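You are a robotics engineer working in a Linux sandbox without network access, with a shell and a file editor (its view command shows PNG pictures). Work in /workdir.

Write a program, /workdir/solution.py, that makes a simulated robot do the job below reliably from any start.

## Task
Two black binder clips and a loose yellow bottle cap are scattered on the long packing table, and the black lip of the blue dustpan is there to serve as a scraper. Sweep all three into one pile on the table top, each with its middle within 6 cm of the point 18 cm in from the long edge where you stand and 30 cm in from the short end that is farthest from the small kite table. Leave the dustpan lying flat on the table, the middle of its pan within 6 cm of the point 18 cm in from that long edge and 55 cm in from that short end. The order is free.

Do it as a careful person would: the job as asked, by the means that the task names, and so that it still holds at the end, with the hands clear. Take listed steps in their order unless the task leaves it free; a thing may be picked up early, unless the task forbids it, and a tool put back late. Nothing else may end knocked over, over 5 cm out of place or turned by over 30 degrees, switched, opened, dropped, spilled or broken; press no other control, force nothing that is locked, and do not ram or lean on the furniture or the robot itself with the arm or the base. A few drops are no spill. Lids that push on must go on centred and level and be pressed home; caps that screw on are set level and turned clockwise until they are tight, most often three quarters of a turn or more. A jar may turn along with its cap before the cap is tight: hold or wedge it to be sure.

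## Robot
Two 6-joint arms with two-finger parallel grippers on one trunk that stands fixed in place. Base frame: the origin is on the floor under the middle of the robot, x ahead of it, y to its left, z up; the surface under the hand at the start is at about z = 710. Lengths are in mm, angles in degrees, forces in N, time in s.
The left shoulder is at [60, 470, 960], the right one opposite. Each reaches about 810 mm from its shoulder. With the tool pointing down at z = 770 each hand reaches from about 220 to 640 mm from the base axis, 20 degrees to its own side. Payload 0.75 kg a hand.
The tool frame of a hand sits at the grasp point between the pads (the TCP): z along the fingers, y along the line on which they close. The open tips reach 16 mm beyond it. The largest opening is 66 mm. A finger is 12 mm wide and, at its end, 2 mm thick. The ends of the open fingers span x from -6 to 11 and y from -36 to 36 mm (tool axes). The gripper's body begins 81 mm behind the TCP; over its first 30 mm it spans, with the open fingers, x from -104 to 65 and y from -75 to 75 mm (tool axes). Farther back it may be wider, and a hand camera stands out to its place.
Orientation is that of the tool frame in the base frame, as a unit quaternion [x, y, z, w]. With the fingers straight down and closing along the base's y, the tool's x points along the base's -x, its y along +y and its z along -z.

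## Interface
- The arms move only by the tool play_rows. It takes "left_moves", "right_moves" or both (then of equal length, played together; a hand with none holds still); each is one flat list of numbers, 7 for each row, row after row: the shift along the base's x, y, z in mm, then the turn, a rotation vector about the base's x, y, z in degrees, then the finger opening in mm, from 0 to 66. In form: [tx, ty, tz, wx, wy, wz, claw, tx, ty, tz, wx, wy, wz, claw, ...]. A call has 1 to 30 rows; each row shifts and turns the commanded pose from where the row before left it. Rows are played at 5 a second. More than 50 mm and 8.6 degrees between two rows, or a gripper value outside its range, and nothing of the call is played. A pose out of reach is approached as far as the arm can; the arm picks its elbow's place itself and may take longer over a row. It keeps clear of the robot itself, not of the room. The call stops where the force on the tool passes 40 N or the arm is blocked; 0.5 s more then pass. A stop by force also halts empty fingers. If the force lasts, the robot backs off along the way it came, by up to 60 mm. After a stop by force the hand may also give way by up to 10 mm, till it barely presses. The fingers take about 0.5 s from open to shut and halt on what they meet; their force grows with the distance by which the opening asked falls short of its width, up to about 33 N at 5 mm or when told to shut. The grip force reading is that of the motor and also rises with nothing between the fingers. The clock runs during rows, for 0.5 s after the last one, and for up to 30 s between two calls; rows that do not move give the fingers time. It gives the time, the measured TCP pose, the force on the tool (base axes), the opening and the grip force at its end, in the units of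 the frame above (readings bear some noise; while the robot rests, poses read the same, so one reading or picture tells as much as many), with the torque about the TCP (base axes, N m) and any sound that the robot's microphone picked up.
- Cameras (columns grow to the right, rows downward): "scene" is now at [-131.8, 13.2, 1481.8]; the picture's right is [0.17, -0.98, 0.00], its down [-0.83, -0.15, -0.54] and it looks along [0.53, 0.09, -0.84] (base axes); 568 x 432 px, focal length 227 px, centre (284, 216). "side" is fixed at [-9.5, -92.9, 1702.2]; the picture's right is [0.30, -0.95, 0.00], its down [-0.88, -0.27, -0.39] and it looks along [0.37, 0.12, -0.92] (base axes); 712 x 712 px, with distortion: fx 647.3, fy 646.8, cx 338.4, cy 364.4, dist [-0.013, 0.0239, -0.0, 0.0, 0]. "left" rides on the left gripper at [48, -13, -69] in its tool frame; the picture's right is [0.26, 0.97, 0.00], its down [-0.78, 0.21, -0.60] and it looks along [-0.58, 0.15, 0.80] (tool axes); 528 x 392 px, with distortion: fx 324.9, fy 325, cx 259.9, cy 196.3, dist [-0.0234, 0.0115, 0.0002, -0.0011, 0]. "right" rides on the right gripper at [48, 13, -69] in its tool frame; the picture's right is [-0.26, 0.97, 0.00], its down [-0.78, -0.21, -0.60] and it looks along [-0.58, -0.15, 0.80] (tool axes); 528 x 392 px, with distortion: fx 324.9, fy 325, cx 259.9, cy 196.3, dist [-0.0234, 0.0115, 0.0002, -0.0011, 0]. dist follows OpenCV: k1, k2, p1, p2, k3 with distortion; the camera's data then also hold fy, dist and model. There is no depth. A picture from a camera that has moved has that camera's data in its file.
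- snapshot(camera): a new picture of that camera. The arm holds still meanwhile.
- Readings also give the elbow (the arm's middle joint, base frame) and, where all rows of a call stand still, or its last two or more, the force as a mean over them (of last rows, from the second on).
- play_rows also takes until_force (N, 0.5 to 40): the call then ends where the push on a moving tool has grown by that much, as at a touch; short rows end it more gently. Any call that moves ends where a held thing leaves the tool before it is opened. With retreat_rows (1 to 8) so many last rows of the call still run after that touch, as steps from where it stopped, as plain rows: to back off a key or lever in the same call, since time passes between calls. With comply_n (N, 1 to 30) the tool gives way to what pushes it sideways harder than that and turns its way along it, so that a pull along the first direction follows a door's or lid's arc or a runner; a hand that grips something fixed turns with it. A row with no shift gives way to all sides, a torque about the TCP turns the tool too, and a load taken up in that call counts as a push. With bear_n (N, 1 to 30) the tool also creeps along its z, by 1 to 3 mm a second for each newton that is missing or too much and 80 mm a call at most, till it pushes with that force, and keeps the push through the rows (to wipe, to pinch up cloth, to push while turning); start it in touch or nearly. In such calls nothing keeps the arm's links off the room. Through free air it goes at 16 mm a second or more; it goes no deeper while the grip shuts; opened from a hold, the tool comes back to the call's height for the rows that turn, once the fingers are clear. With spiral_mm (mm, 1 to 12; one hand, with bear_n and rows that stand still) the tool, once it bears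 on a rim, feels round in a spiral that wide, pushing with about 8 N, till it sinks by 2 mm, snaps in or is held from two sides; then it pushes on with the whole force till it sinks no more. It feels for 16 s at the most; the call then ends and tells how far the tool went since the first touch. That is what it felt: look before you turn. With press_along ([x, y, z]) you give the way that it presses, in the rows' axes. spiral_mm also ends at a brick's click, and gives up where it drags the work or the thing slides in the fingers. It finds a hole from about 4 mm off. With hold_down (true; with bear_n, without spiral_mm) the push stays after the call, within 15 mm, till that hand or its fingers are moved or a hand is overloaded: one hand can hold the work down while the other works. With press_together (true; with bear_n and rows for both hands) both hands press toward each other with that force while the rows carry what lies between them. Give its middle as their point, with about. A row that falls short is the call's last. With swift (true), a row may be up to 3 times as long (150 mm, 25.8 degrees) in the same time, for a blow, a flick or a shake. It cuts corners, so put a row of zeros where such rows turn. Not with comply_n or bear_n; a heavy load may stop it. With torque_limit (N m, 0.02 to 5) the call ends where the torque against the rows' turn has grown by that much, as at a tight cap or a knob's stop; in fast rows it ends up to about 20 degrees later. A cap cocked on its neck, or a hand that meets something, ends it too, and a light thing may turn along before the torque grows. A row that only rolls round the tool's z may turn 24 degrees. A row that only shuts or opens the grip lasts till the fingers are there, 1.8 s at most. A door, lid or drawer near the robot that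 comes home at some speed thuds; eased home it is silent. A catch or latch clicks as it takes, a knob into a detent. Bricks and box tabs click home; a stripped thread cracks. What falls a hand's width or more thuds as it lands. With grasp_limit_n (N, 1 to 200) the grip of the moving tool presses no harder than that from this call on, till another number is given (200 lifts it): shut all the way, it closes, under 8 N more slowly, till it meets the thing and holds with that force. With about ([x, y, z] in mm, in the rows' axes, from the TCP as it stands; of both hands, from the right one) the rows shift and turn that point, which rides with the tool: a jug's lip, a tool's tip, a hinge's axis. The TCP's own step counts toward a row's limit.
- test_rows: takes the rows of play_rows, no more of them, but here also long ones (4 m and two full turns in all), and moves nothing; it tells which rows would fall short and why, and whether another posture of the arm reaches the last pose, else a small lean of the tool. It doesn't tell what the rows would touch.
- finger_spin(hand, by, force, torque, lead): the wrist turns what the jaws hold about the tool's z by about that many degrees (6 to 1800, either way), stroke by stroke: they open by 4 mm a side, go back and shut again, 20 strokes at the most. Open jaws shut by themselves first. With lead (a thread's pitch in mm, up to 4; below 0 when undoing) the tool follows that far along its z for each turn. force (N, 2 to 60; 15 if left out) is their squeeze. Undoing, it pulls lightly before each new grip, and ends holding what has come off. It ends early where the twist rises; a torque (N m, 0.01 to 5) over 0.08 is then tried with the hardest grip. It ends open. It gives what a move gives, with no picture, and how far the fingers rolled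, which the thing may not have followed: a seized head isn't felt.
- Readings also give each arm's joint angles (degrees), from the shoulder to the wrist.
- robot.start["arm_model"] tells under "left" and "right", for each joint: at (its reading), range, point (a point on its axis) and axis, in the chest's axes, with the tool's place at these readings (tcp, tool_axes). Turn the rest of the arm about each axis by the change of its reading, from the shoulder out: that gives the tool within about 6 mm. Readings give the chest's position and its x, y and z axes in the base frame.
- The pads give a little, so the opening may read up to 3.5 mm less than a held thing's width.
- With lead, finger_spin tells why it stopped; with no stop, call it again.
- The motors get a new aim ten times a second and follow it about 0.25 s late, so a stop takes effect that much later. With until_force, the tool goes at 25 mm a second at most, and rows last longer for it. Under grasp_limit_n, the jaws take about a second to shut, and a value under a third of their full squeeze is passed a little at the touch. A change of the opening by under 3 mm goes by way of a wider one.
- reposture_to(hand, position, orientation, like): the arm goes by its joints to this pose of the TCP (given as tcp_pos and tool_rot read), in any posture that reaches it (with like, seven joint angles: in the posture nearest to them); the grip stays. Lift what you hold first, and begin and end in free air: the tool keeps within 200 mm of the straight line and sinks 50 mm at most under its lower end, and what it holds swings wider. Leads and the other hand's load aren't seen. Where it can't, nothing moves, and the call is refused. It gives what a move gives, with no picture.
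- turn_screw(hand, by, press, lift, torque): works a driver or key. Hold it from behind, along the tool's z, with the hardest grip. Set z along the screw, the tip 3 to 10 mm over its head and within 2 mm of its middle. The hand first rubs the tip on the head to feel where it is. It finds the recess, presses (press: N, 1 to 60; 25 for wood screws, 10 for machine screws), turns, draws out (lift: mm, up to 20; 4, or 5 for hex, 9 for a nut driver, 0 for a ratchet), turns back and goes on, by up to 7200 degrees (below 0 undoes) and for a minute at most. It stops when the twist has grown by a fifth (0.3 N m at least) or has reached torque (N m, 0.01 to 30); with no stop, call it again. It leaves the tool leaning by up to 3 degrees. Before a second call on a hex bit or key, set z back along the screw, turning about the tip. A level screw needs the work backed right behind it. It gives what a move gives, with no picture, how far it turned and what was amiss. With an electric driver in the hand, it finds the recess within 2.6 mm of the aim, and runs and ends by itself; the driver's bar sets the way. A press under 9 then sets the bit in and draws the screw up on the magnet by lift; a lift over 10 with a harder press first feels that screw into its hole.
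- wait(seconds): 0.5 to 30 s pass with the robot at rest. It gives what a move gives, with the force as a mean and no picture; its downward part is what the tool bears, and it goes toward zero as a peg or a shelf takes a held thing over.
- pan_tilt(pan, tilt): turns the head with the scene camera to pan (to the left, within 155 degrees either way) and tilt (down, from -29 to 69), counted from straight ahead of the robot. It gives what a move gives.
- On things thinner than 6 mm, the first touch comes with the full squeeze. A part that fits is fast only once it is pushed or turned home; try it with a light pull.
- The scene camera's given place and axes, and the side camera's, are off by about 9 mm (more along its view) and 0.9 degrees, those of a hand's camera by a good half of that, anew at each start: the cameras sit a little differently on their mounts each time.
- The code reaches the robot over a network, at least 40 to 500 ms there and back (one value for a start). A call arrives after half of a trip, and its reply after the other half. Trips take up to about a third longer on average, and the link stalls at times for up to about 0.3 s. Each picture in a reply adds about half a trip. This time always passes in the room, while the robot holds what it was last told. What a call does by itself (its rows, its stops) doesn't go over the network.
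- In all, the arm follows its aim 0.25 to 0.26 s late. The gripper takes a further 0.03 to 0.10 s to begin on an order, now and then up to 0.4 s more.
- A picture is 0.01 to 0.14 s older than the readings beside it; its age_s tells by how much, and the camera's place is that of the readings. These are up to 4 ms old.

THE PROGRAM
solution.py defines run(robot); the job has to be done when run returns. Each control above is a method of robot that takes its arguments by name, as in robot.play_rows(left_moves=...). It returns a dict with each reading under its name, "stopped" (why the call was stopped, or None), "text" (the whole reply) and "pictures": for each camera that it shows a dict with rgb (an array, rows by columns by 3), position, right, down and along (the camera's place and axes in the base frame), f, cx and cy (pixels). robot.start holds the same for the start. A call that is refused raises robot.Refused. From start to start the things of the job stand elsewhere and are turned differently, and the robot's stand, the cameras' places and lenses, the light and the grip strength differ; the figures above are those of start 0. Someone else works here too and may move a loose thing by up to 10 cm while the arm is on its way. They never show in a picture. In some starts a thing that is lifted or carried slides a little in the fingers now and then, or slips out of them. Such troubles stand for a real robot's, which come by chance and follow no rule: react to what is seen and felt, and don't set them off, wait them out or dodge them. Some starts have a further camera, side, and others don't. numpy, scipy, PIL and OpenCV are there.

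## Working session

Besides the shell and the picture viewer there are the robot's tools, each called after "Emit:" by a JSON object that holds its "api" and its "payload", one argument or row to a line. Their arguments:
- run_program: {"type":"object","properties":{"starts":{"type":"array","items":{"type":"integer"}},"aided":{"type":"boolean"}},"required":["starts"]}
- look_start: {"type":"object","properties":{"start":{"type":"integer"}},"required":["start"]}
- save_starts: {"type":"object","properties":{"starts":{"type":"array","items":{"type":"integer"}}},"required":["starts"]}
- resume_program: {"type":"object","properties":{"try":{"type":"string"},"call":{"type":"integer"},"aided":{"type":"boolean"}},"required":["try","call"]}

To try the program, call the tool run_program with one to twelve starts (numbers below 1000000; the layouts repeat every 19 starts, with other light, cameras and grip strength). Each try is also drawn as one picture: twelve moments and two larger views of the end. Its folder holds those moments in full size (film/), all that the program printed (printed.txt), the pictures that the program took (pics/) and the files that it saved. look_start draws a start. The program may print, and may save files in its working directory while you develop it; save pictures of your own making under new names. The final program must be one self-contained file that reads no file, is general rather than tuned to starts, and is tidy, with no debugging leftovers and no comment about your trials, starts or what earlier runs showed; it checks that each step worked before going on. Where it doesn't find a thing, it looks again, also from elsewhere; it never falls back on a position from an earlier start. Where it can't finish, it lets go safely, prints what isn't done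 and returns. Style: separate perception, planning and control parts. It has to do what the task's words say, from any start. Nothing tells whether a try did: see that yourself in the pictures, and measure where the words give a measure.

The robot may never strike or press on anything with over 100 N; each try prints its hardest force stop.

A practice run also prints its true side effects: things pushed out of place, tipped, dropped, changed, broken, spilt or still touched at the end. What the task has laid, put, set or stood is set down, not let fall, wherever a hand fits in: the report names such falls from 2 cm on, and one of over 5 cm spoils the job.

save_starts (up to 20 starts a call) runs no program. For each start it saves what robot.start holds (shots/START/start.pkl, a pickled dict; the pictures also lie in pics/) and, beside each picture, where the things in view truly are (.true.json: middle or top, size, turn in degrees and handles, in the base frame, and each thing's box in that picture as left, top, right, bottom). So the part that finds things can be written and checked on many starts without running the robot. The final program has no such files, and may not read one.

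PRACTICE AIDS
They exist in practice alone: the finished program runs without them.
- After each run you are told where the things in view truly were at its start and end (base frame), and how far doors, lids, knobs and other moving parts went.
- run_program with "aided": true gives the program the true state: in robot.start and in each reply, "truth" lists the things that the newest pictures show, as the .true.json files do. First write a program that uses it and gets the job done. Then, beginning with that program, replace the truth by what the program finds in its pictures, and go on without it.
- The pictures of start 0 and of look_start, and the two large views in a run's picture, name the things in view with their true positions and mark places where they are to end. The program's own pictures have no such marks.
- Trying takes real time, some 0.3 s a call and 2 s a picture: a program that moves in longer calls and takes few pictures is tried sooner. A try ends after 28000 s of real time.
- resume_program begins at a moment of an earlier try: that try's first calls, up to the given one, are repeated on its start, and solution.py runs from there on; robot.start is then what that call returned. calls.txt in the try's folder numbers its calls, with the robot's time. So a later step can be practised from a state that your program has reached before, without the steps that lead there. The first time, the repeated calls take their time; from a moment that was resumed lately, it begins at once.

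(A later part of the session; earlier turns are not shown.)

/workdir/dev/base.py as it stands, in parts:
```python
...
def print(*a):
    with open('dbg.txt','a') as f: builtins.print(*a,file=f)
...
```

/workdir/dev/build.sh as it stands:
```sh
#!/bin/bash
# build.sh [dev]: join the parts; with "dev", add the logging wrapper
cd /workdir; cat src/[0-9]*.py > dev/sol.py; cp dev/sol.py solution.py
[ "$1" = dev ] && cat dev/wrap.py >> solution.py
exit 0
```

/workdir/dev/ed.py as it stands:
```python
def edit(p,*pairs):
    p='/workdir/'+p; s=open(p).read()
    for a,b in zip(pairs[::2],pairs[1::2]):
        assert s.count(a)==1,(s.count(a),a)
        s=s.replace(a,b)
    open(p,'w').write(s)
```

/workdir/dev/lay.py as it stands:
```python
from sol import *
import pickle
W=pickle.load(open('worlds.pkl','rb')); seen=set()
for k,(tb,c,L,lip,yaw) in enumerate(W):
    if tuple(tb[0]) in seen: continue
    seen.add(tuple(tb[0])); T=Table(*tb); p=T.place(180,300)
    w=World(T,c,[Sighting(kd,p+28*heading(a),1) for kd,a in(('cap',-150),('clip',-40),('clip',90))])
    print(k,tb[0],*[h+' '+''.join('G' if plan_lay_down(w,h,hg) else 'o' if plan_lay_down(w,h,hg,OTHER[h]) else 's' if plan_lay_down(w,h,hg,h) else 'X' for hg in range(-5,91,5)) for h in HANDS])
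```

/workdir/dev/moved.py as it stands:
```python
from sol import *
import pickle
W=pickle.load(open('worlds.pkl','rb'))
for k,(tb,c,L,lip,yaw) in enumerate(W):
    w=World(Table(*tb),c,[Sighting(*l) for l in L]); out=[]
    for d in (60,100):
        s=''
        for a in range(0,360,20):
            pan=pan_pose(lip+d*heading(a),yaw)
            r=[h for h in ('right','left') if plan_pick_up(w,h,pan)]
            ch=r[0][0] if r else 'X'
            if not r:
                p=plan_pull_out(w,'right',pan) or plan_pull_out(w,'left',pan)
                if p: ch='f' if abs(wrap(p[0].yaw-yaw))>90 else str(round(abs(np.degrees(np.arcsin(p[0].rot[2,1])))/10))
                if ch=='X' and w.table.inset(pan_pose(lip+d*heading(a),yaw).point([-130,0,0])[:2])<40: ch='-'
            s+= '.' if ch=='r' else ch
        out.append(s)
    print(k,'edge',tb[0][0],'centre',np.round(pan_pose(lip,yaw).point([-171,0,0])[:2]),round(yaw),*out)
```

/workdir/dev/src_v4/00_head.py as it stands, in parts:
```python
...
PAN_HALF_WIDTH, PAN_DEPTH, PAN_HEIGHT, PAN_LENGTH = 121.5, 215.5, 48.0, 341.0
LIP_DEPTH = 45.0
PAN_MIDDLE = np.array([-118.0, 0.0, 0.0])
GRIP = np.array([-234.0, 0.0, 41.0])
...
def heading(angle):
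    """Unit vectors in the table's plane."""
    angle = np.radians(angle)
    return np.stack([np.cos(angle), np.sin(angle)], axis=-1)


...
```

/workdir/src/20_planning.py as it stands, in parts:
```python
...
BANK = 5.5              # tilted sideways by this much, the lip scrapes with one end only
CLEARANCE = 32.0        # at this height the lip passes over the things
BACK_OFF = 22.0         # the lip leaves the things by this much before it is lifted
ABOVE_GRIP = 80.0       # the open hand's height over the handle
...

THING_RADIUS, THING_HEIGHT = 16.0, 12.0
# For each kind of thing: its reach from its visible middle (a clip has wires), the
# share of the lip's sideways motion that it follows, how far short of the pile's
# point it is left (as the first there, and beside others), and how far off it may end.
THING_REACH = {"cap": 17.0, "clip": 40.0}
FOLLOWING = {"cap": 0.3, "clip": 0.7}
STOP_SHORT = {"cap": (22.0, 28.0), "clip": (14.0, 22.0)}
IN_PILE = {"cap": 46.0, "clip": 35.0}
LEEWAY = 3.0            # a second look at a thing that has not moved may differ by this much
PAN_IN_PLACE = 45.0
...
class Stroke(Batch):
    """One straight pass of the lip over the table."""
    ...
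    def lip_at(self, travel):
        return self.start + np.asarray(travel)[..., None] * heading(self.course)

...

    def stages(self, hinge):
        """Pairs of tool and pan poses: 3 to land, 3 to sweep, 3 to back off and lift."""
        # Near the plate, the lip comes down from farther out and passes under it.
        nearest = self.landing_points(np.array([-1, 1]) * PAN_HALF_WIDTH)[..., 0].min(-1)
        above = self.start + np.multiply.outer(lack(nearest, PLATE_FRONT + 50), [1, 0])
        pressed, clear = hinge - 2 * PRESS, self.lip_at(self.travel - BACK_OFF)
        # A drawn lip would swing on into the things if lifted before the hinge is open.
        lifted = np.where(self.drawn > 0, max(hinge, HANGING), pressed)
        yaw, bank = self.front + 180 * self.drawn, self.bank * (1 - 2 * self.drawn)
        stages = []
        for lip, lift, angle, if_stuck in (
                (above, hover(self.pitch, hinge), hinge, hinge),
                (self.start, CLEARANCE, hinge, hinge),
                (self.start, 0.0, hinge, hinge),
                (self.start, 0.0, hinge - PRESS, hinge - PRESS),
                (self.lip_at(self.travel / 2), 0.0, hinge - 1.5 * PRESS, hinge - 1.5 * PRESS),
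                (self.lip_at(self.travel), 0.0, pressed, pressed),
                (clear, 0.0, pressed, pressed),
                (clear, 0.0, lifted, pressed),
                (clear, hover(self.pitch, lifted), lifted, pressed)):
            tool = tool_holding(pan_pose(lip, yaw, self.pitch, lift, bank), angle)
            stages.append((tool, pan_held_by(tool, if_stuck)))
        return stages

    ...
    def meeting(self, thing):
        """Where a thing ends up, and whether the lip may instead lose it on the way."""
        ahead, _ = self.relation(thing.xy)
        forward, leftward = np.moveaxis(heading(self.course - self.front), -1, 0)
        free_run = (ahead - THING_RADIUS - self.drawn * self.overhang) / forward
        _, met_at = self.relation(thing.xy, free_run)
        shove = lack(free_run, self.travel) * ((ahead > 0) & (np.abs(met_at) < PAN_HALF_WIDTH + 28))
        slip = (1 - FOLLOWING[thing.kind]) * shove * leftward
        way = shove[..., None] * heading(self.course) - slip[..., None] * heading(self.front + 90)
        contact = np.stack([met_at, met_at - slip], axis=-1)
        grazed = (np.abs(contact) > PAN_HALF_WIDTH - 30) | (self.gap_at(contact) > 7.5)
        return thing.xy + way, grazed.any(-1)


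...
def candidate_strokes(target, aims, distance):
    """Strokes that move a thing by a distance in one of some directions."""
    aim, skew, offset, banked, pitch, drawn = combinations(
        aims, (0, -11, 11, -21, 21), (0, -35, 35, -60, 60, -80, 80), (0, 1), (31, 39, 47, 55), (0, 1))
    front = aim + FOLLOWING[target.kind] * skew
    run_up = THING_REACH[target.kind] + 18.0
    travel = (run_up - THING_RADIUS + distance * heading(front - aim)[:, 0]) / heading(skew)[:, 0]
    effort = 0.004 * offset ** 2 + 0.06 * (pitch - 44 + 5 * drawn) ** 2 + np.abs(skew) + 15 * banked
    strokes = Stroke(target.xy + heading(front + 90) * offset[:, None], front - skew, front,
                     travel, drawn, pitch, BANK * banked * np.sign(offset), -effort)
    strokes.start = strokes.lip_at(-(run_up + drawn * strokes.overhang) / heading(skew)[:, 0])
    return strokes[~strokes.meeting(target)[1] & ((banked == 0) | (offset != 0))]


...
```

```bash
cd /workdir/dev && python -c "
from ed import edit
edit('src/20_planning.py','LEANS = (-20, -10, 0, 8, 16, 24)','LEANS = (-16, -8, 0, 8, 16, 24)')
" && ./build.sh && (python sim.py > sim1.txt & (python lay.py > lay1.txt;  python moved.py > moved1.txt); wait); cat sim1.txt lay1.txt moved1.txt; python short.py '01[567]*'
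```

```text
0 True 1.9s R(l8 s0) lay[  0. -32.] y-90 l0 s0 L(l24 s0) v0 drag1:-77/p39/sc182/T0 v0 drag0:47/p39/sc148/T0 v0 drag2:126/p39/sc153/T0 v0 lay[0. 0.] y-60 l16 s0
1 True 13.7s R(l8 s0) push02:136/p55/sc156/T0 drag0:-7/p39/sc-1/T0 v0 push0:93/p47/sc144/T0 lay[64. 64.] y-45 l8 s0 L(l24 s0) v0 hub drag1:-22k11/p39/sc191/T0 v0 hub lay[0. 0.] y-75 l24 s0
2 True 9.4s R(l8 s35) drag2:145k11/p39/sc157/T0 v0 push0:60/p55/sc122/T0 v0 lay[ 0. 32.] y-60 l8 s0 L(l24 s0) v0 drag1:-55k-11/p55/sc104/T0 v0 hub lay[ 0. 24.] y-60 l24 s0
3 True 6.1s R(l8 s0) push02:118/p31/sc185/T0 lay[ 32. -32.] y-75 l0 s0 L(l24 s0) drag0:35/p39/sc162/T0 v0 drag1:-97/p47/sc147/T0 v0 lay[0. 0.] y-60 l16 s0
4 True 10.1s R(l-8 s70) push02:123/p39/sc177/T0 lay[0. 0.] y-90 l8 s0 L(l24 s0) drag0:32/p31/sc171/T0 v0 Bpush1:-102/p47/sc-10/T35 push1:-138k-11/p47/sc89/T0 lay[0. 0.] y-75 l24 s35
5 True 9.2s R(l8 s0) lay[0. 0.] y-90 l-8 s0 L(l24 s0) v1 drag1:-70/p47/sc184/T0 v0 drag0:53/p39/sc150/T0 v0 Bdrag2:177/p39/sc42/T80 v0 lay[0. 0.] y-60 l16 s0
6 True 1.7s R(l8 s0) lay[  0. -96.] y-60 l8 s0 L(l16 s0) v0 drag02:134/p39/sc187/T0 v0 drag1:-56/p39/sc150/T0 v0 drag0:50/p39/sc148/T0 v0 lay[0. 0.] y-60 l8 s0
7 True 6.9s R(l8 s35) drag2:160k21/p39/sc105/T0 v0 lay[0. 0.] y-90 l8 s0 L(l24 s0) drag0:60/p31/sc134/T0 v0 Bdrag1:-109/p47/sc86/T93 v0 lay[0. 0.] y-75 l24 s35
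8 True 9.9s R(l8 s0) drag2:-145/p31/sc-23/T0 v0 push02:96/p39/sc224/T0 lay[0. 0.] y-60 l8 s0 L(l24 s0) drag1:-78k11/p55/sc237/T0 v0 hub drag0:15/p47/sc125/T0 v0 lay[0. 0.] y-60 l24 s0
9 True 7.4s R(l8 s0) push02:124/p47/sc168/T0 hub lay[0. 0.] y-75 l8 s0 L(l24 s0) hub drag1:-39k21/p47/sc267/T0 v0 drag0:41/p39/sc156/T0 v0 lay[0. 0.] y-60 l24 s0
10 True 5.4s R(l8 s35) push02:134/p47/sc131/T0 lay[0. 0.] y-90 l8 s0 L(l24 s0) drag0:56/p31/sc143/T0 v0 push1:-94k-21/p47/sc99/T0 lay[0. 0.] y-75 l24 s35
11 True 7.7s R(l8 s0) drag2:142k21/p31/sc112/T0 v0 lay[ 0. 32.] y-60 l8 s0 L(l24 s0) v0 drag1:-100k11/p47/sc158/T0 v0 drag0:53/p39/sc147/T0 v0 lay[0. 0.] y-60 l24 s0
12 True 3.8s R(l8 s35) Bdrag2:-155/p31/sc-82/T39 v0 push02:92/p39/sc248/T0 lay[0. 0.] y-60 l8 s0 L(l16 s0) drag1:-91/p39/sc152/T10 v0 drag0:12/p39/sc125/T0 v0 lay[0. 0.] y-60 l16 s0
13 True 4.5s R(l8 s35) drag2:172/p31/sc10/T0 v0 push02:67/p39/sc166/T0 v0 lay[0. 0.] y-60 l8 s0 L(l16 s0) drag1:-71/p47/sc196/T0 v0 lay[0. 0.] y-60 l16 s0
14 True 7.1s R(l0 s0) drag2:138/p47/sc160/T0 v0 push0:60/p55/sc122/T0 v0 lay[ 0. 32.] y-60 l8 s0 L(l24 s0) v0 drag1:-68/p55/sc201/T0 v0 hub lay[ 0. 24.] y-60 l24 s0
15 True 4.9s R(l8 s0) push02:60/p31/sc130/T0 v0 lay[-0.  0.] y-15 l8 s0 L(l24 s0) v0 drag1:-27k11/p47/sc200/T0 v0 drag2:140/p39/sc137/T0 v0 lay[0. 0.] y-60 l16 s0
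16 True 13.3s R(l8 s35) lay[0. 0.] y-90 l8 s0 L(l24 s0) v0 Bdrag1:-66/p47/sc197/T16 v0 drag0:60/p31/sc134/T0 v0 push2:-96/p31/sc-66/T71 drag2:171/p31/sc100/T0 v0 lay[0. 0.] y-75 l24 s35
17 True 11.5s R(l8 s35) push2:129k11/p47/sc135/T0 hub lay[64. -0.] y-105 l-8 s0 L(l24 s0) drag0:47/p39/sc206/T0 v0 Bdrag1:-97k-11/p47/sc94/T40 v0 lay[ 0. -0.] y-105 l24 s70
18 True 5.6s R(l0 s0) hub lay[  0. -32.] y-90 l0 s0 L(l24 s0) v0 drag1:-51/p55/sc161/T6 v0 drag2:136/p31/sc154/T0 v0 drag0:53/p39/sc150/T0 v0 lay[0. 0.] y-60 l16 s0
0 [220. 440.] left sooGGGGGGGGGGGGGGGGG right GGGGGGGGGGGGGGGGGGGG
1 [170. 340.] left sssssoGGGGGGGoooGGGG right GGGGGGGGGGGGGGGGGGGG
2 [220. 340.] left sssssooGGGGooosooGGG right GGGGGGGGGGGGGGGGGGGG
4 [170. 390.] left ssooGGGGGGGGGGGGGGGG right GGGGGGGGGGGGGGGGGGGG
6 [220. 540.] left GGGGGGGGGGGGGGGGGGGG right GGGGGGGGGGGGGGGGGGGG
8 [220. 390.] left sssooGGGGGGGGGGGGGGG right GGGGGGGGGGGGGGGGGGGG
15 [270. 490.] left ooGGGGGGGGGGGGGGGGGG right GGGGGGGGGGGGGGGGGGGG
17 [120. 440.] left oGGGGGGGGGGGGGGGGGGG right GGGGGGGGGGGGGGGGGGGG
0 edge 220.0 centre [ 368. -259.] 4 ......0000000..... .....0012f2100....
1 edge 170.0 centre [ 404. -316.] -88 .................. ..................
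2 edge 220.0 centre [ 316. -333.] 86 ........121....... .......23432......
3 edge 220.0 centre [ 333. -232.] -86 .................. .......12321......
4 edge 170.0 centre [ 321. -333.] -180 ......0000011..... ......00011111111.
5 edge 220.0 centre [ 392. -301.] 88 .................. ..................
6 edge 220.0 centre [ 362. -250.] 0 .....000000000.... .....000fff000....
7 edge 170.0 centre [ 313. -282.] -93 ........111....... .......23432......
8 edge 220.0 centre [ 399. -318.] -3 .......00000...... ......0000000.....
9 edge 220.0 centre [ 338. -379.] 86 .................. ........222.......
10 edge 170.0 centre [ 333. -240.] -93 .................. .......12221......
11 edge 220.0 centre [ 410. -367.] 90 .................. ..................
12 edge 220.0 centre [ 314. -384.] 90 .................. .......23332......
13 edge 220.0 centre [ 329. -325.] 89 .................. .......12321......
14 edge 220.0 centre [ 402. -345.] 3 ........000....... ......0000000.....
15 edge 270.0 centre [ 436. -207.] 1 .................. ........000.......
16 edge 170.0 centre [ 308. -392.] 90 ........121....... .......33433......
17 edge 120.0 centre [ 309. -318.] 90 ........111....... .......23432......
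18 edge 220.0 centre [ 402. -264.] -177 .................. .........0........
push cap 0 [26]
push cap 55 [-1, 3, 4, 6, 6, 7, 9, 15]
push clip 0 [-9, -7, -6, -6, -4, -3, -2, -1, 0, 2, 2, 2, 3, 4, 18]
push clip 55 [-15, -12, -6, -6, -5, -4, -4, -4, -3, -1, -1, -1, -1, 0, 0, 1, 5]
drag cap 0 [4]
drag cap 55 [0, 1, 2, 2, 2, 3, 3, 4, 4, 4, 4, 5, 5, 6, 6, 6, 6, 6, 7, 7, 8, 8, 8, 8, 9, 9]
drag clip 0 [-20, -18, -17, -11, -9, -7, -6, -6, -3, -2, -2, 0, 3, 4, 4, 4, 7, 9, 19, 21]
drag clip 55 [-21, -21, -20, -20, -19, -18, -16, -16, -15, -15, -15, -15, -15, -14, -14, -14, -13, -13, -13, -12, -12, -11, -11, -10, -9, -9, -9, -9, -8, -7, -7, -6, -6, -5, -4, -4, -2, -2, -2, -1, 1, 2, 2, 4, 12]
```

```bash
cd /workdir/dev && python - <<'EOF'
from ed import edit
edit('src/20_planning.py',
'''THING_RADIUS, THING_HEIGHT = 16.0, 12.0
# For each kind of thing: its reach from its visible middle (a clip has wires), the
# share of the lip's sideways motion that it follows, how far short of the pile's
# point it is left (as the first there, and beside others), and how far off it may end.
THING_REACH = {"cap": 17.0, "clip": 40.0}
FOLLOWING = {"cap": 0.3, "clip": 0.7}
STOP_SHORT = {"cap": (22.0, 28.0), "clip": (14.0, 22.0)}
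IN_PILE = {"cap": 46.0, "clip": 35.0}
''',
'''# A thing's place is its visible middle; a clip's wires reach out to one side of that.
THING_HEIGHT = 12.0
THING_REACH = {"cap": 17.0, "clip": 40.0}
# How far from its middle and how high up the pan meets it, and the share of the
# lip's sideways motion that it follows.
CONTACT = {"cap": (21.0, 12.0), "clip": (13.0, 6.0)}
FOLLOWING = {"cap": 0.3, "clip": 0.7}
# How far short of the pile's point it is left (as the first there, and beside
# others), and how far off it may end.
STOP_SHORT = {"cap": (18.0, 24.0), "clip": (14.0, 20.0)}
IN_PILE = {"cap": 46.0, "clip": 35.0}
''',
'''    def stages(self, hinge):
        """Pairs of tool and pan poses: 3 to land''',
'''    def lead(self, thing):
        """How far ahead of the lip's edge a thing is driven along."""
        radius, height = CONTACT[thing.kind]
        return radius + self.drawn * self.overhang * height / THING_HEIGHT

    def stages(self, hinge):
        """Pairs of tool and pan poses: 3 to land''',
'(ahead - THING_RADIUS - self.drawn * self.overhang) / forward','(ahead - self.lead(thing)) / forward',
'''    run_up = THING_REACH[target.kind] + 18.0
    travel = (run_up - THING_RADIUS + distance * heading(front - aim)[:, 0]) / heading(skew)[:, 0]
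    effort = 0.004 * offset ** 2 + 0.06 * (pitch - 44 + 5 * drawn) ** 2 + np.abs(skew) + 15 * banked
    strokes = Stroke(target.xy + heading(front + 90) * offset[:, None], front - skew, front,
                     travel, drawn, pitch, BANK * banked * np.sign(offset), -effort)
    strokes.start = strokes.lip_at(-(run_up + drawn * strokes.overhang) / heading(skew)[:, 0])
''','''    forward = heading(skew)[:, 0]
    effort = 0.004 * offset ** 2 + 0.06 * (pitch - 44 + 5 * drawn) ** 2 + np.abs(skew) + 15 * banked
    strokes = Stroke(target.xy + heading(front + 90) * offset[:, None], front - skew, front,
                     distance * heading(front - aim)[:, 0] / forward,
                     drawn, pitch, BANK * banked * np.sign(offset), -effort)
    run_up = THING_REACH[target.kind] + RUN_UP + drawn * strokes.overhang
    strokes.start = strokes.lip_at(-run_up / forward)
    strokes.travel += (run_up - strokes.lead(target)) / forward
''',
'''BACK_OFF = 22.0 ''','''RUN_UP = 18.0           # the lip lands this far clear of a thing
BACK_OFF = 22.0 ''')
edit('src/00_head.py','LIP_DEPTH = 45.0\n','')
EOF
grep -n LIP_DEPTH ../src/*; ./build.sh && python sim.py
```

```text
0 True 1.6s R(l8 s0) lay[  0. -32.] y-90 l0 s0 L(l24 s0) v0 drag1:-82/p39/sc177/T0 v0 drag0:47/p39/sc150/T0 v0 drag02:119/p39/sc156/T0 v0 lay[0. 0.] y-60 l16 s0
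1 True 11.7s R(l8 s0) push2:142/p55/sc146/T0 drag02:-6/p39/sc1/T0 v0 push0:94/p47/sc146/T0 lay[64. 64.] y-45 l8 s0 L(l24 s0) v0 hub drag1:-10/p39/sc196/T0 v0 hub lay[0. 0.] y-75 l24 s0
2 True 8.0s R(l8 s35) drag2:142k21/p39/sc150/T0 v0 push0:60/p55/sc124/T0 v0 lay[ 0. 32.] y-60 l8 s0 L(l24 s0) v0 drag1:-55k-11/p55/sc105/T0 v0 hub lay[ 0. 24.] y-60 l24 s0
3 True 5.5s R(l8 s0) push02:118/p31/sc177/T0 lay[ 32. -32.] y-75 l0 s0 L(l24 s0) drag0:31/p39/sc172/T0 v0 drag1:-97/p47/sc161/T0 v0 lay[0. 0.] y-60 l16 s0
4 True 6.0s R(l-8 s70) push2:125k-21/p31/sc165/T0 lay[0. 0.] y-90 l8 s0 L(l24 s0) drag0:53/p31/sc136/T0 v0 Bpush1:-102/p47/sc-11/T36 push1:-138k-11/p47/sc90/T0 lay[0. 0.] y-75 l24 s35
5 True 8.0s R(l8 s0) lay[0. 0.] y-90 l-8 s0 L(l24 s0) v1 drag1:-75/p47/sc175/T4 v0 drag0:53/p39/sc152/T0 v0 Bdrag2:177/p39/sc35/T88 v0 lay[0. 0.] y-60 l16 s0
6 True 1.5s R(l8 s0) lay[  0. -96.] y-60 l8 s0 L(l16 s0) v0 drag2:132k-21/p31/sc186/T0 v0 drag0:53/p39/sc152/T0 v0 drag1:-56/p39/sc151/T0 v0 lay[0. 0.] y-60 l8 s0
7 True 6.3s R(l8 s35) drag2:160k21/p39/sc105/T0 v0 lay[0. 0.] y-90 l8 s0 L(l24 s0) drag0:53/p31/sc136/T0 v0 Bdrag1:-104/p55/sc80/T86 v0 lay[0. 0.] y-75 l24 s35
8 True 9.6s R(l8 s0) drag02:-145/p31/sc-29/T0 v0 push02:96/p39/sc223/T0 lay[0. 0.] y-60 l8 s0 L(l24 s0) drag01:-78k11/p55/sc238/T0 v0 hub drag0:18/p47/sc127/T0 v0 lay[0. 0.] y-60 l24 s0
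9 True 7.4s R(l8 s0) push02:124/p47/sc158/T0 hub lay[0. 0.] y-75 l8 s0 L(l24 s0) hub drag1:-39k21/p47/sc275/T0 v0 drag0:37/p39/sc168/T0 v0 lay[0. 0.] y-60 l24 s0
10 True 5.6s R(l8 s35) push02:140/p55/sc123/T0 hub lay[0. 0.] y-90 l8 s0 L(l24 s0) drag0:59/p31/sc140/T0 v0 push1:-106k-11/p47/sc103/T0 lay[0. 0.] y-75 l24 s35
11 True 5.9s R(l8 s0) drag2:142k21/p39/sc109/T0 v0 lay[ 0. 32.] y-60 l8 s0 L(l24 s0) v0 drag1:-100k11/p47/sc173/T0 v0 drag0:53/p39/sc150/T0 v0 lay[0. 0.] y-60 l24 s0
12 True 4.1s R(l8 s35) Bdrag2:-155/p31/sc-84/T42 v0 push02:92/p39/sc247/T0 lay[0. 0.] y-60 l8 s0 L(l16 s0) drag1:-91/p39/sc153/T0 v0 drag0:6/p39/sc126/T0 v0 lay[0. 0.] y-60 l16 s0
13 True 9.1s R(l8 s35) drag2:-147/p31/sc-8/T0 v0 push02:103/p31/sc176/T0 lay[  0. -32.] y-75 l8 s0 L(l24 s0) drag1:-71/p47/sc197/T0 v0 drag0:17/p39/sc152/T0 v0 lay[0. 0.] y-60 l16 s0
14 True 8.1s R(l0 s0) drag02:138/p47/sc158/T0 v0 push0:55/p55/sc112/T0 v0 lay[ 0. 32.] y-60 l8 s0 L(l24 s0) v0 drag1:-68/p55/sc179/T32 v0 hub lay[ 0. 24.] y-60 l24 s0
15 True 5.9s R(l8 s0) push02:60/p31/sc132/T0 v0 lay[-0.  0.] y-15 l8 s0 L(l24 s0) v0 drag01:-21k11/p47/sc202/T0 v0 drag2:146/p39/sc145/T0 v0 lay[0. 0.] y-60 l16 s0
16 True 13.7s R(l8 s35) lay[0. 0.] y-90 l8 s0 L(l24 s0) v0 Bdrag1:-70/p47/sc187/T22 v0 drag0:53/p31/sc136/T0 v0 push2:-116/p47/sc-81/T105 hub Bdrag2:165/p39/sc94/T0 v0 lay[0. 0.] y-75 l24 s35
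17 True 11.5s R(l8 s35) push02:129k11/p47/sc127/T0 hub lay[64. -0.] y-105 l-8 s0 L(l24 s0) drag0:45/p31/sc212/T0 v0 Bdrag1:-96/p39/sc94/T60 v0 lay[ 0. -0.] y-105 l24 s70
18 True 9.6s R(l0 s0) hub lay[  0. -32.] y-90 l0 s0 L(l24 s0) v0 drag0:53/p39/sc156/T0 v0 drag1:-51/p55/sc147/T17 v0 drag2:136/p39/sc145/T7 v0 lay[0. 0.] y-60 l16 s0
```

```bash
cd /workdir && dev/build.sh dev
```

```text
(no output)
```

Emit:
{"api": "run_program", "payload": {
  "starts": [3801,3802,3804,3805,3807,3809,3812,3814,3815,3816,3817,3818]
}}

```text
start 3801: the program ran to its end; ended at 191 s after 109 calls; force stops 0; side effects: none; picture: runs/018_start3801/film.png
truly, at the start (base frame, mm): binder clip middle [241.0, 77.0, 718.0], turned -7.0 degrees; packing table front top [300.0, -410.0, 710.0], turned -90.0 degrees; binder clip middle [473.0, -76.0, 718.0], turned -43.0 degrees; lid middle [270.0, -70.0, 717.0], turned -90.0 degrees; dustpan middle [405.0, -322.0, 742.0], turned -88.0 degrees
truly, at the end (base frame, mm): binder clip middle [332.0, 69.0, 718.0], turned 56.0 degrees; packing table front top [300.0, -410.0, 710.0], turned -90.0 degrees; binder clip middle [382.0, 34.0, 718.0], turned -57.0 degrees; lid middle [355.0, -1.0, 717.0], turned -78.0 degrees; dustpan middle [342.0, -170.0, 742.0], turned -60.0 degrees
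The clips and the cap are in the pile, and the dustpan lies at its place.

start 3802: the program ran to its end; ended at 187 s after 92 calls; force stops 0; side effects: none; picture: runs/018_start3802/film.png
truly, at the start (base frame, mm): binder clip middle [337.0, 146.0, 718.0], turned 130.0 degrees; packing table front top [350.0, -410.0, 710.0], turned -90.0 degrees; binder clip middle [545.0, -66.0, 718.0], turned -131.0 degrees; lid middle [320.0, -70.0, 717.0], turned -90.0 degrees; dustpan middle [316.0, -332.0, 742.0], turned 86.0 degrees
truly, at the end (base frame, mm): binder clip middle [398.0, 56.0, 718.0], turned 76.0 degrees; packing table front top [350.0, -410.0, 710.0], turned -90.0 degrees; binder clip middle [446.0, 28.0, 718.0], turned -116.0 degrees; lid middle [388.0, 27.0, 717.0], turned -84.0 degrees; dustpan middle [371.0, -149.0, 742.0], turned -60.0 degrees
The clips and the cap are in the pile, and the dustpan lies at its place.

start 3804: the program ran to its end; ended at 171 s after 75 calls; force stops 0; side effects: none; picture: runs/018_start3804/film.png
truly, at the start (base frame, mm): binder clip middle [417.0, 196.0, 718.0], turned 90.0 degrees; packing table front top [300.0, -360.0, 710.0], turned -90.0 degrees; binder clip middle [478.0, -105.0, 718.0], turned 163.0 degrees; lid middle [270.0, -20.0, 717.0], turned -90.0 degrees; dustpan middle [322.0, -336.0, 742.0], turned -179.0 degrees
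truly, at the end (base frame, mm): binder clip middle [353.0, 122.0, 718.0], turned 47.0 degrees; packing table front top [300.0, -360.0, 710.0], turned -90.0 degrees; binder clip middle [354.0, 66.0, 718.0], turned 149.0 degrees; lid middle [327.0, 74.0, 717.0], turned -97.0 degrees; dustpan middle [353.0, -112.0, 742.0], turned -75.0 degrees
The clips and the cap are in the pile, and the dustpan lies at its place.

start 3805: the program ran to its end; ended at 176 s after 81 calls; force stops 0; side effects: none; picture: runs/018_start3805/film.png
truly, at the start (base frame, mm): binder clip middle [340.0, 313.0, 718.0], turned -51.0 degrees; packing table front top [350.0, -310.0, 710.0], turned -90.0 degrees; binder clip middle [509.0, 136.0, 718.0], turned 68.0 degrees; lid middle [320.0, 30.0, 717.0], turned -90.0 degrees; dustpan middle [393.0, -301.0, 742.0], turned 88.0 degrees
truly, at the end (base frame, mm): binder clip middle [396.0, 175.0, 718.0], turned -54.0 degrees; packing table front top [350.0, -310.0, 710.0], turned -90.0 degrees; binder clip middle [403.0, 135.0, 718.0], turned 80.0 degrees; lid middle [382.0, 116.0, 717.0], turned -87.0 degrees; dustpan middle [386.0, -72.0, 742.0], turned -61.0 degrees
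The clips and the cap are in the pile, and the dustpan lies at its place.

start 3807: the program ran to its end; ended at 142 s after 75 calls; force stops 0; side effects: none; picture: runs/018_start3807/film.png
truly, at the start (base frame, mm): binder clip middle [422.0, 299.0, 718.0], turned 134.0 degrees; packing table front top [300.0, -360.0, 710.0], turned -90.0 degrees; binder clip middle [447.0, 51.0, 718.0], turned -40.0 degrees; lid middle [270.0, -20.0, 717.0], turned -90.0 degrees; dustpan middle [313.0, -286.0, 742.0], turned -93.0 degrees
truly, at the end (base frame, mm): binder clip middle [365.0, 104.0, 718.0], turned 154.0 degrees; packing table front top [300.0, -360.0, 710.0], turned -90.0 degrees; binder clip middle [370.0, 76.0, 718.0], turned -27.0 degrees; lid middle [331.0, 51.0, 717.0], turned -114.0 degrees; dustpan middle [338.0, -119.0, 742.0], turned -62.0 degrees
The clips and the cap are in the pile, and the dustpan lies at its place.

start 3809: the program ran to its end; ended at 177 s after 79 calls; force stops 0; side effects: none; picture: runs/018_start3809/film.png
truly, at the start (base frame, mm): binder clip middle [251.0, 206.0, 718.0], turned 112.0 degrees; packing table front top [350.0, -360.0, 710.0], turned -90.0 degrees; binder clip middle [527.0, -92.0, 718.0], turned -167.0 degrees; lid middle [320.0, -20.0, 717.0], turned -90.0 degrees; dustpan middle [339.0, -379.0, 742.0], turned 87.0 degrees
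truly, at the end (base frame, mm): binder clip middle [388.0, 107.0, 718.0], turned 126.0 degrees; packing table front top [350.0, -360.0, 710.0], turned -90.0 degrees; binder clip middle [417.0, 82.0, 718.0], turned 136.0 degrees; lid middle [379.0, 73.0, 717.0], turned -97.0 degrees; dustpan middle [396.0, -106.0, 742.0], turned -59.0 degrees
The clips and the cap are in the pile, and the dustpan lies at its place.

start 3812: the program ran to its end; ended at 145 s after 82 calls; force stops 0; side effects: none; picture: runs/018_start3812/film.png
truly, at the start (base frame, mm): binder clip middle [403.0, 292.0, 718.0], turned 21.0 degrees; packing table front top [350.0, -310.0, 710.0], turned -90.0 degrees; binder clip middle [550.0, -76.0, 718.0], turned -99.0 degrees; lid middle [320.0, 30.0, 717.0], turned -90.0 degrees; dustpan middle [314.0, -385.0, 742.0], turned 91.0 degrees
truly, at the end (base frame, mm): binder clip middle [406.0, 179.0, 718.0], turned 55.0 degrees; packing table front top [350.0, -310.0, 710.0], turned -90.0 degrees; binder clip middle [436.0, 131.0, 718.0], turned -82.0 degrees; lid middle [378.0, 131.0, 717.0], turned -90.0 degrees; dustpan middle [386.0, -68.0, 742.0], turned -61.0 degrees
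Trying again: the dustpan is not where it was seen
The clips and the cap are in the pile, and the dustpan lies at its place.

start 3814: the program ran to its end; ended at 232 s after 116 calls; force stops 0; side effects: none; picture: runs/018_start3814/film.png
truly, at the start (base frame, mm): binder clip middle [291.0, 272.0, 718.0], turned -4.0 degrees; packing table front top [350.0, -410.0, 710.0], turned -90.0 degrees; binder clip middle [538.0, -103.0, 718.0], turned 72.0 degrees; lid middle [320.0, -70.0, 717.0], turned -90.0 degrees; dustpan middle [402.0, -347.0, 742.0], turned 2.0 degrees
truly, at the end (base frame, mm): binder clip middle [388.0, 73.0, 718.0], turned 67.0 degrees; packing table front top [350.0, -410.0, 710.0], turned -90.0 degrees; binder clip middle [397.0, 34.0, 718.0], turned 42.0 degrees; lid middle [372.0, 26.0, 717.0], turned -81.0 degrees; dustpan middle [462.0, -211.0, 742.0], turned -180.0 degrees
The clips and the cap are in the pile, and the dustpan lies at its place.

start 3815: the program ran to its end; ended at 175 s after 103 calls; force stops 0; side effects: none; picture: runs/018_start3815/film.png
truly, at the start (base frame, mm): binder clip middle [320.0, 249.0, 718.0], turned -121.0 degrees; packing table front top [400.0, -260.0, 710.0], turned -90.0 degrees; binder clip middle [544.0, 106.0, 718.0], turned 41.0 degrees; lid middle [370.0, 80.0, 717.0], turned -90.0 degrees; dustpan middle [439.0, -210.0, 742.0], turned 1.0 degrees
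truly, at the end (base frame, mm): binder clip middle [450.0, 215.0, 718.0], turned -145.0 degrees; packing table front top [400.0, -260.0, 710.0], turned -90.0 degrees; binder clip middle [451.0, 188.0, 718.0], turned 35.0 degrees; lid middle [423.0, 167.0, 717.0], turned -92.0 degrees; dustpan middle [430.0, -13.0, 742.0], turned -61.0 degrees
The clips and the cap are in the pile, and the dustpan lies at its place.

start 3816: the program ran to its end; ended at 358 s after 191 calls; force stops 0; side effects: none; picture: runs/018_start3816/film.png
truly, at the start (base frame, mm): binder clip middle [252.0, 314.0, 718.0], turned 153.0 degrees; packing table front top [300.0, -360.0, 710.0], turned -90.0 degrees; binder clip middle [494.0, 98.0, 718.0], turned 104.0 degrees; lid middle [270.0, -20.0, 717.0], turned -90.0 degrees; dustpan middle [309.0, -394.0, 742.0], turned 90.0 degrees
truly, at the end (base frame, mm): binder clip middle [347.0, 77.0, 718.0], turned -138.0 degrees; packing table front top [300.0, -360.0, 710.0], turned -90.0 degrees; binder clip middle [377.0, 101.0, 718.0], turned 41.0 degrees; lid middle [335.0, 53.0, 717.0], turned -66.0 degrees; dustpan middle [415.0, -161.0, 742.0], turned -179.0 degrees
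Trying again: the dustpan is not where it was seen
The clips and the cap are in the pile, and the dustpan lies at its place.

start 3817: the program ran to its end; ended at 186 s after 117 calls; force stops 0; side effects: none; picture: runs/018_start3817/film.png
truly, at the start (base frame, mm): binder clip middle [335.0, 320.0, 718.0], turned 133.0 degrees; packing table front top [250.0, -310.0, 710.0], turned -90.0 degrees; binder clip middle [403.0, 6.0, 718.0], turned -74.0 degrees; lid middle [220.0, 30.0, 717.0], turned -90.0 degrees; dustpan middle [310.0, -318.0, 742.0], turned 90.0 degrees
truly, at the end (base frame, mm): binder clip middle [327.0, 149.0, 718.0], turned 162.0 degrees; packing table front top [250.0, -310.0, 710.0], turned -90.0 degrees; binder clip middle [337.0, 104.0, 718.0], turned -97.0 degrees; lid middle [297.0, 131.0, 717.0], turned -93.0 degrees; dustpan middle [331.0, -57.0, 742.0], turned -102.0 degrees
The clips and the cap are in the pile, and the dustpan lies at its place.

start 3818: the program ran to its end; ended at 168 s after 83 calls; force stops 0; side effects: none; picture: runs/018_start3818/film.png
truly, at the start (base frame, mm): binder clip middle [287.0, 258.0, 718.0], turned 78.0 degrees; packing table front top [350.0, -310.0, 710.0], turned -90.0 degrees; binder clip middle [515.0, 29.0, 718.0], turned -5.0 degrees; lid middle [320.0, 30.0, 717.0], turned -90.0 degrees; dustpan middle [403.0, -266.0, 742.0], turned -177.0 degrees
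truly, at the end (base frame, mm): binder clip middle [365.0, 151.0, 718.0], turned 92.0 degrees; packing table front top [350.0, -310.0, 710.0], turned -90.0 degrees; binder clip middle [408.0, 154.0, 718.0], turned 33.0 degrees; lid middle [387.0, 120.0, 717.0], turned -98.0 degrees; dustpan middle [382.0, -66.0, 742.0], turned -62.0 degrees
The clips and the cap are in the pile, and the dustpan lies at its place.
```

```bash
cd /workdir && ls runs/018_start3801 && cat > dev/judge.py <<'EOF'
# lines: start tx ty  c1x c1y c2x c2y lx ly px py yaw
import sys,numpy as np
for l in sys.stdin:
    v=list(map(float,l.split()))
    if not v: continue
    pile=np.array([v[1]+50,v[2]+450]); goal=pile-[0,250]; T=np.reshape(v[3:9],(3,2)); a=np.radians(v[11]); u=np.array([np.cos(a),np.sin(a)])
    print(int(v[0]),np.round(np.linalg.norm(T-pile,axis=1)),'pan',[round(float(np.linalg.norm(np.array(v[9:11])+k*u-goal))) for k in (42,53,64)],'box centre',round(float(np.linalg.norm(np.array(v[9:11])-goal))))
EOF
python dev/judge.py <<'EOF'
3801 300 -410 332 69 382 34 355 -1 342 -170 -60
3802 350 -410 398 56 446 28 388 27 371 -149 -60
3804 300 -360 353 122 354 66 327 74 353 -112 -75
3805 350 -310 396 175 403 135 382 116 386 -72 -61
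3807 300 -360 365 104 370 76 331 51 338 -119 -62
3809 350 -360 388 107 417 82 379 73 396 -106 -59
3812 350 -310 406 179 436 131 378 131 386 -68 -61
3814 350 -410 388 73 397 34 372 26 462 -211 -180
3815 400 -260 450 215 451 188 423 167 430 -13 -61
3816 300 -360 347 77 377 101 335 53 415 -161 -179
3817 250 -310 327 149 337 104 297 131 331 -57 -102
3818 350 -310 365 151 408 154 387 120 382 -66 -62
EOF
grep -v '^ *[0-9]* *[0-9.]*     [lr] ' runs/018_start3816/dbg.txt | grep -v ' hold '; grep -v '^ *[0-9]* *[0-9.]*     [lr] ' runs/018_start3814/dbg.txt | grep -v ' hold '
```

```text
calls.txt
dbg.txt
film
film.png
log.pkl
pics
printed.txt
solution.py
3801 [34. 33. 41.] pan [13, 19, 29] box centre 41
3802 [16. 48. 18.] pan [26, 15, 6] box centre 68
3804 [32. 24. 28.] pan [16, 17, 24] box centre 48
3805 [35.  6. 30.] pan [6, 14, 25] box centre 40
3807 [21. 24. 43.] pan [9, 14, 24] box centre 43
3809 [21. 19. 27.] pan [25, 25, 29] box centre 54
3812 [39. 37. 24.] pan [8, 12, 22] box centre 44
3814 [35.  7. 31.] pan [20, 9, 2] box centre 62
3815 [25.  2. 35.] pan [10, 6, 14] box centre 51
3816 [13. 29. 40.] pan [23, 12, 2] box centre 65
3817 [28. 52.  9.] pan [25, 20, 20] box centre 61
3818 [37. 16. 24.] pan [7, 7, 17] box centre 48
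  5   9.0 TABLE pile (353.8,89.5) yaw 0.12
  6   9.0 SEEN cap(272,-21):137 clip(509,100):155 clip(260,323):252
  6   9.0 PICK right lean 8 slide 35 pan lip (312,-222) yaw 89.3
  9  18.9   over (-0.9,1.4,-0.8) (0.0,0.6,-4.7)
 16  29.1 SEEN cap(272,-21):137 clip(509,100):155 clip(260,323):252
 16  29.1 LAY right lip (354,-278) yaw -90 lean 8 slide (0)
 25  58.0 SEEN cap(272,-21):137 clip(509,100):155 clip(260,323):252
 25  58.0 PICK left lean 24 slide 0 pan lip (363,-273) yaw -90.5
 28  65.7   over (3.6,7.2,0.1) (-1.2,0.5,-0.2)
 32  70.0 PRINT Trying again: the dustpan is not where it was seen
 34  73.8 SEEN cap(272,-21):137 clip(509,100):155 clip(260,324):252
 34  73.8 PICK right lean 8 slide 0 pan lip (354,-358) yaw -90.1
 37  85.0   over (2.2,0.7,-0.6) (-0.0,-0.3,-4.2)
 45  95.9 SEEN cap(272,-21):137 clip(509,100):155 clip(260,324):252
 45  95.9 SWEEP right drag (228,1)->(321,-45) yaw 153 pitch 39 skew 0 bank 0 score -16 exp (353,-61) (509,100) (260,324)
 57 122.5 SEEN cap(354,-62):151 clip(509,100):155 clip(260,324):252
 57 122.5 SWEEP right push (354,-97)->(354,51) yaw 89 pitch 47 skew 0 bank 0 score 169 exp (354,72) (509,100) (260,324)
 66 138.0 SEEN cap(352,72):17 clip(509,100):155 clip(260,323):252
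 66 138.0 LAY right lip (502,-212) yaw -45 lean 8 slide (0)
 75 164.2 SEEN cap(353,72):17 clip(509,100):155 clip(260,324):252
 75 164.2 PICK left lean 24 slide 0 pan lip (504,-210) yaw -45.5
 78 171.5   over (2.5,6.4,-1.7) (-0.3,0.4,-0.7)
 87 182.1 SEEN cap(352,71):18 clip(508,100):154 clip(260,323):251
 87 182.1 SWEEP left drag (308,417)->(414,155) yaw 111 pitch 47 skew 0 bank 5 score 178 exp (352,71) (508,100) (346,108)
 98 204.7 SEEN cap(352,72):17 clip(357,114):25 clip(509,101):155
 98 204.7 SWEEP left push (515,158)->(505,69) yaw -95 pitch 39 skew 0 bank 0 score -56 exp (352,72) (357,114) (504,56)
108 223.3 SEEN cap(352,72):17 clip(500,52):151 clip(357,114):24
108 223.3 SWEEP left drag (589,84)->(417,147) yaw -20 pitch 39 skew 0 bank -5 score 39 exp (351,72) (377,98) (357,114)
119 240.3 SEEN cap(334,69):28 clip(384,94):31 clip(328,115):36
119 240.3 SWEEP left drag (262,138)->(325,115) yaw 160 pitch 47 skew 0 bank 0 score 94 exp (342,66) (384,94) (343,109)
132 268.0 SEEN cap(344,66):25 clip(409,93):55 clip(359,115):25
132 268.0 SWEEP left drag (468,152)->(381,152) yaw 11 pitch 47 skew 11 bank -5 score 44 exp (344,66) (374,91) (359,115)
143 283.1 SEEN cap(344,66):25 clip(377,91):22 clip(331,117):35
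143 283.1 LAY left lip (502,-212) yaw -45 lean 24 slide (0)
152 300.8 SEEN cap(344,66):25 clip(331,117):35 clip(378,90):24
152 300.8 PICK right lean 8 slide 0 pan lip (510,-212) yaw -45.6
155 307.0   over (1.4,0.2,-0.2) (0.3,-0.2,-4.6)
162 316.9 SEEN cap(344,66):25 clip(378,89):24 clip(331,117):35
162 316.9 SWEEP right drag (304,192)->(328,124) yaw 98 pitch 31 skew -11 bank 0 score 43 exp (344,66) (378,89) (335,102)
173 332.9 SEEN cap(342,49):42 clip(402,66):53 clip(342,81):14
173 332.9 SWEEP right push (387,-22)->(325,28) yaw 130 pitch 39 skew -11 bank 0 score 73 exp (331,61) (377,89) (342,81)
182 343.9 SEEN cap(338,53):39 clip(336,87):18 clip(387,89):33
182 343.9 LAY right lip (236,-160) yaw -180 lean 8 slide (0)
191 358.2 SEEN cap(338,53):39 clip(387,89):32 clip(336,86):18
191 358.2 PRINT The clips and the cap are in the pile, and the dustpan lies at its place.
191 358.2 END  pan middle (6,0)
  5   9.5 TABLE pile (402.1,40.2) yaw 0.41
  6   9.5 SEEN cap(322,-70):136 clip(289,253):240 clip(553,-109):211
  6   9.5 PICK right lean 0 slide 0 pan lip (571,-337) yaw 2.6
  9  17.8   over (-1.9,-0.7,0.1) (-0.6,1.6,0.3)
 16  29.9 SEEN cap(323,-70):136 clip(290,253):240 clip(553,-109):211
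 16  29.9 SWEEP right drag (567,-199)->(377,-38) yaw -40 pitch 47 skew 0 bank 0 score 166 exp (314,-63) (290,253) (402,19)
 27  49.3 SEEN cap(322,-71):136 clip(289,253):240 clip(407,20):20
 27  49.3 SWEEP right push (358,-130)->(419,-20) yaw 60 pitch 55 skew 0 bank 0 score 122 exp (377,28) (289,253) (407,20)
 38  67.7 SEEN cap(378,26):27 clip(407,23):18 clip(290,253):240
 38  67.7 LAY right lip (463,-280) yaw -60 lean 8 slide (0)
 47  93.0 SEEN cap(379,26):27 clip(407,23):18 clip(290,253):240
 47  93.0 PICK left lean 24 slide 0 pan lip (461,-275) yaw -60.6
 50  99.8   over (-9.7,-6.2,0.3) (-0.9,-3.1,-1.5)
 59 112.5 SEEN cap(378,26):27 clip(407,23):18 clip(289,253):240
 59 112.5 SWEEP left drag (217,255)->(359,250) yaw 177 pitch 39 skew 0 bank 0 score 35 exp (378,26) (407,23) (379,250)
 71 135.4 SEEN cap(378,26):27 clip(407,23):17 clip(391,262):221
 71 135.4 SWEEP left drag (358,329)->(352,78) yaw 88 pitch 55 skew 0 bank 0 score 206 exp (378,26) (407,23) (387,60)
 83 161.6 SEEN cap(377,26):28 clip(399,64):23 clip(406,26):14
 83 161.6 LAY left lip (402,-260) yaw -75 lean 16 slide (0)
 94 185.7 SEEN clip(407,24):16 clip(400,61):20 cap(376,19):33
 94 185.7 PICK right lean 8 slide 0 pan lip (398,-255) yaw -77.3
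 97 193.6   over (3.8,-1.0,0.8) (-1.7,0.5,-0.5)
106 207.3 SEEN cap(378,26):27 clip(407,23):17 clip(402,63):22
106 207.3 LAY right lip (286,-210) yaw -180 lean 8 slide (0)
116 231.4 SEEN cap(378,26):27 clip(407,23):17 clip(401,62):22
116 231.4 PRINT The clips and the cap are in the pile, and the dustpan lies at its place.
116 231.4 END  pan middle (7,0)
```

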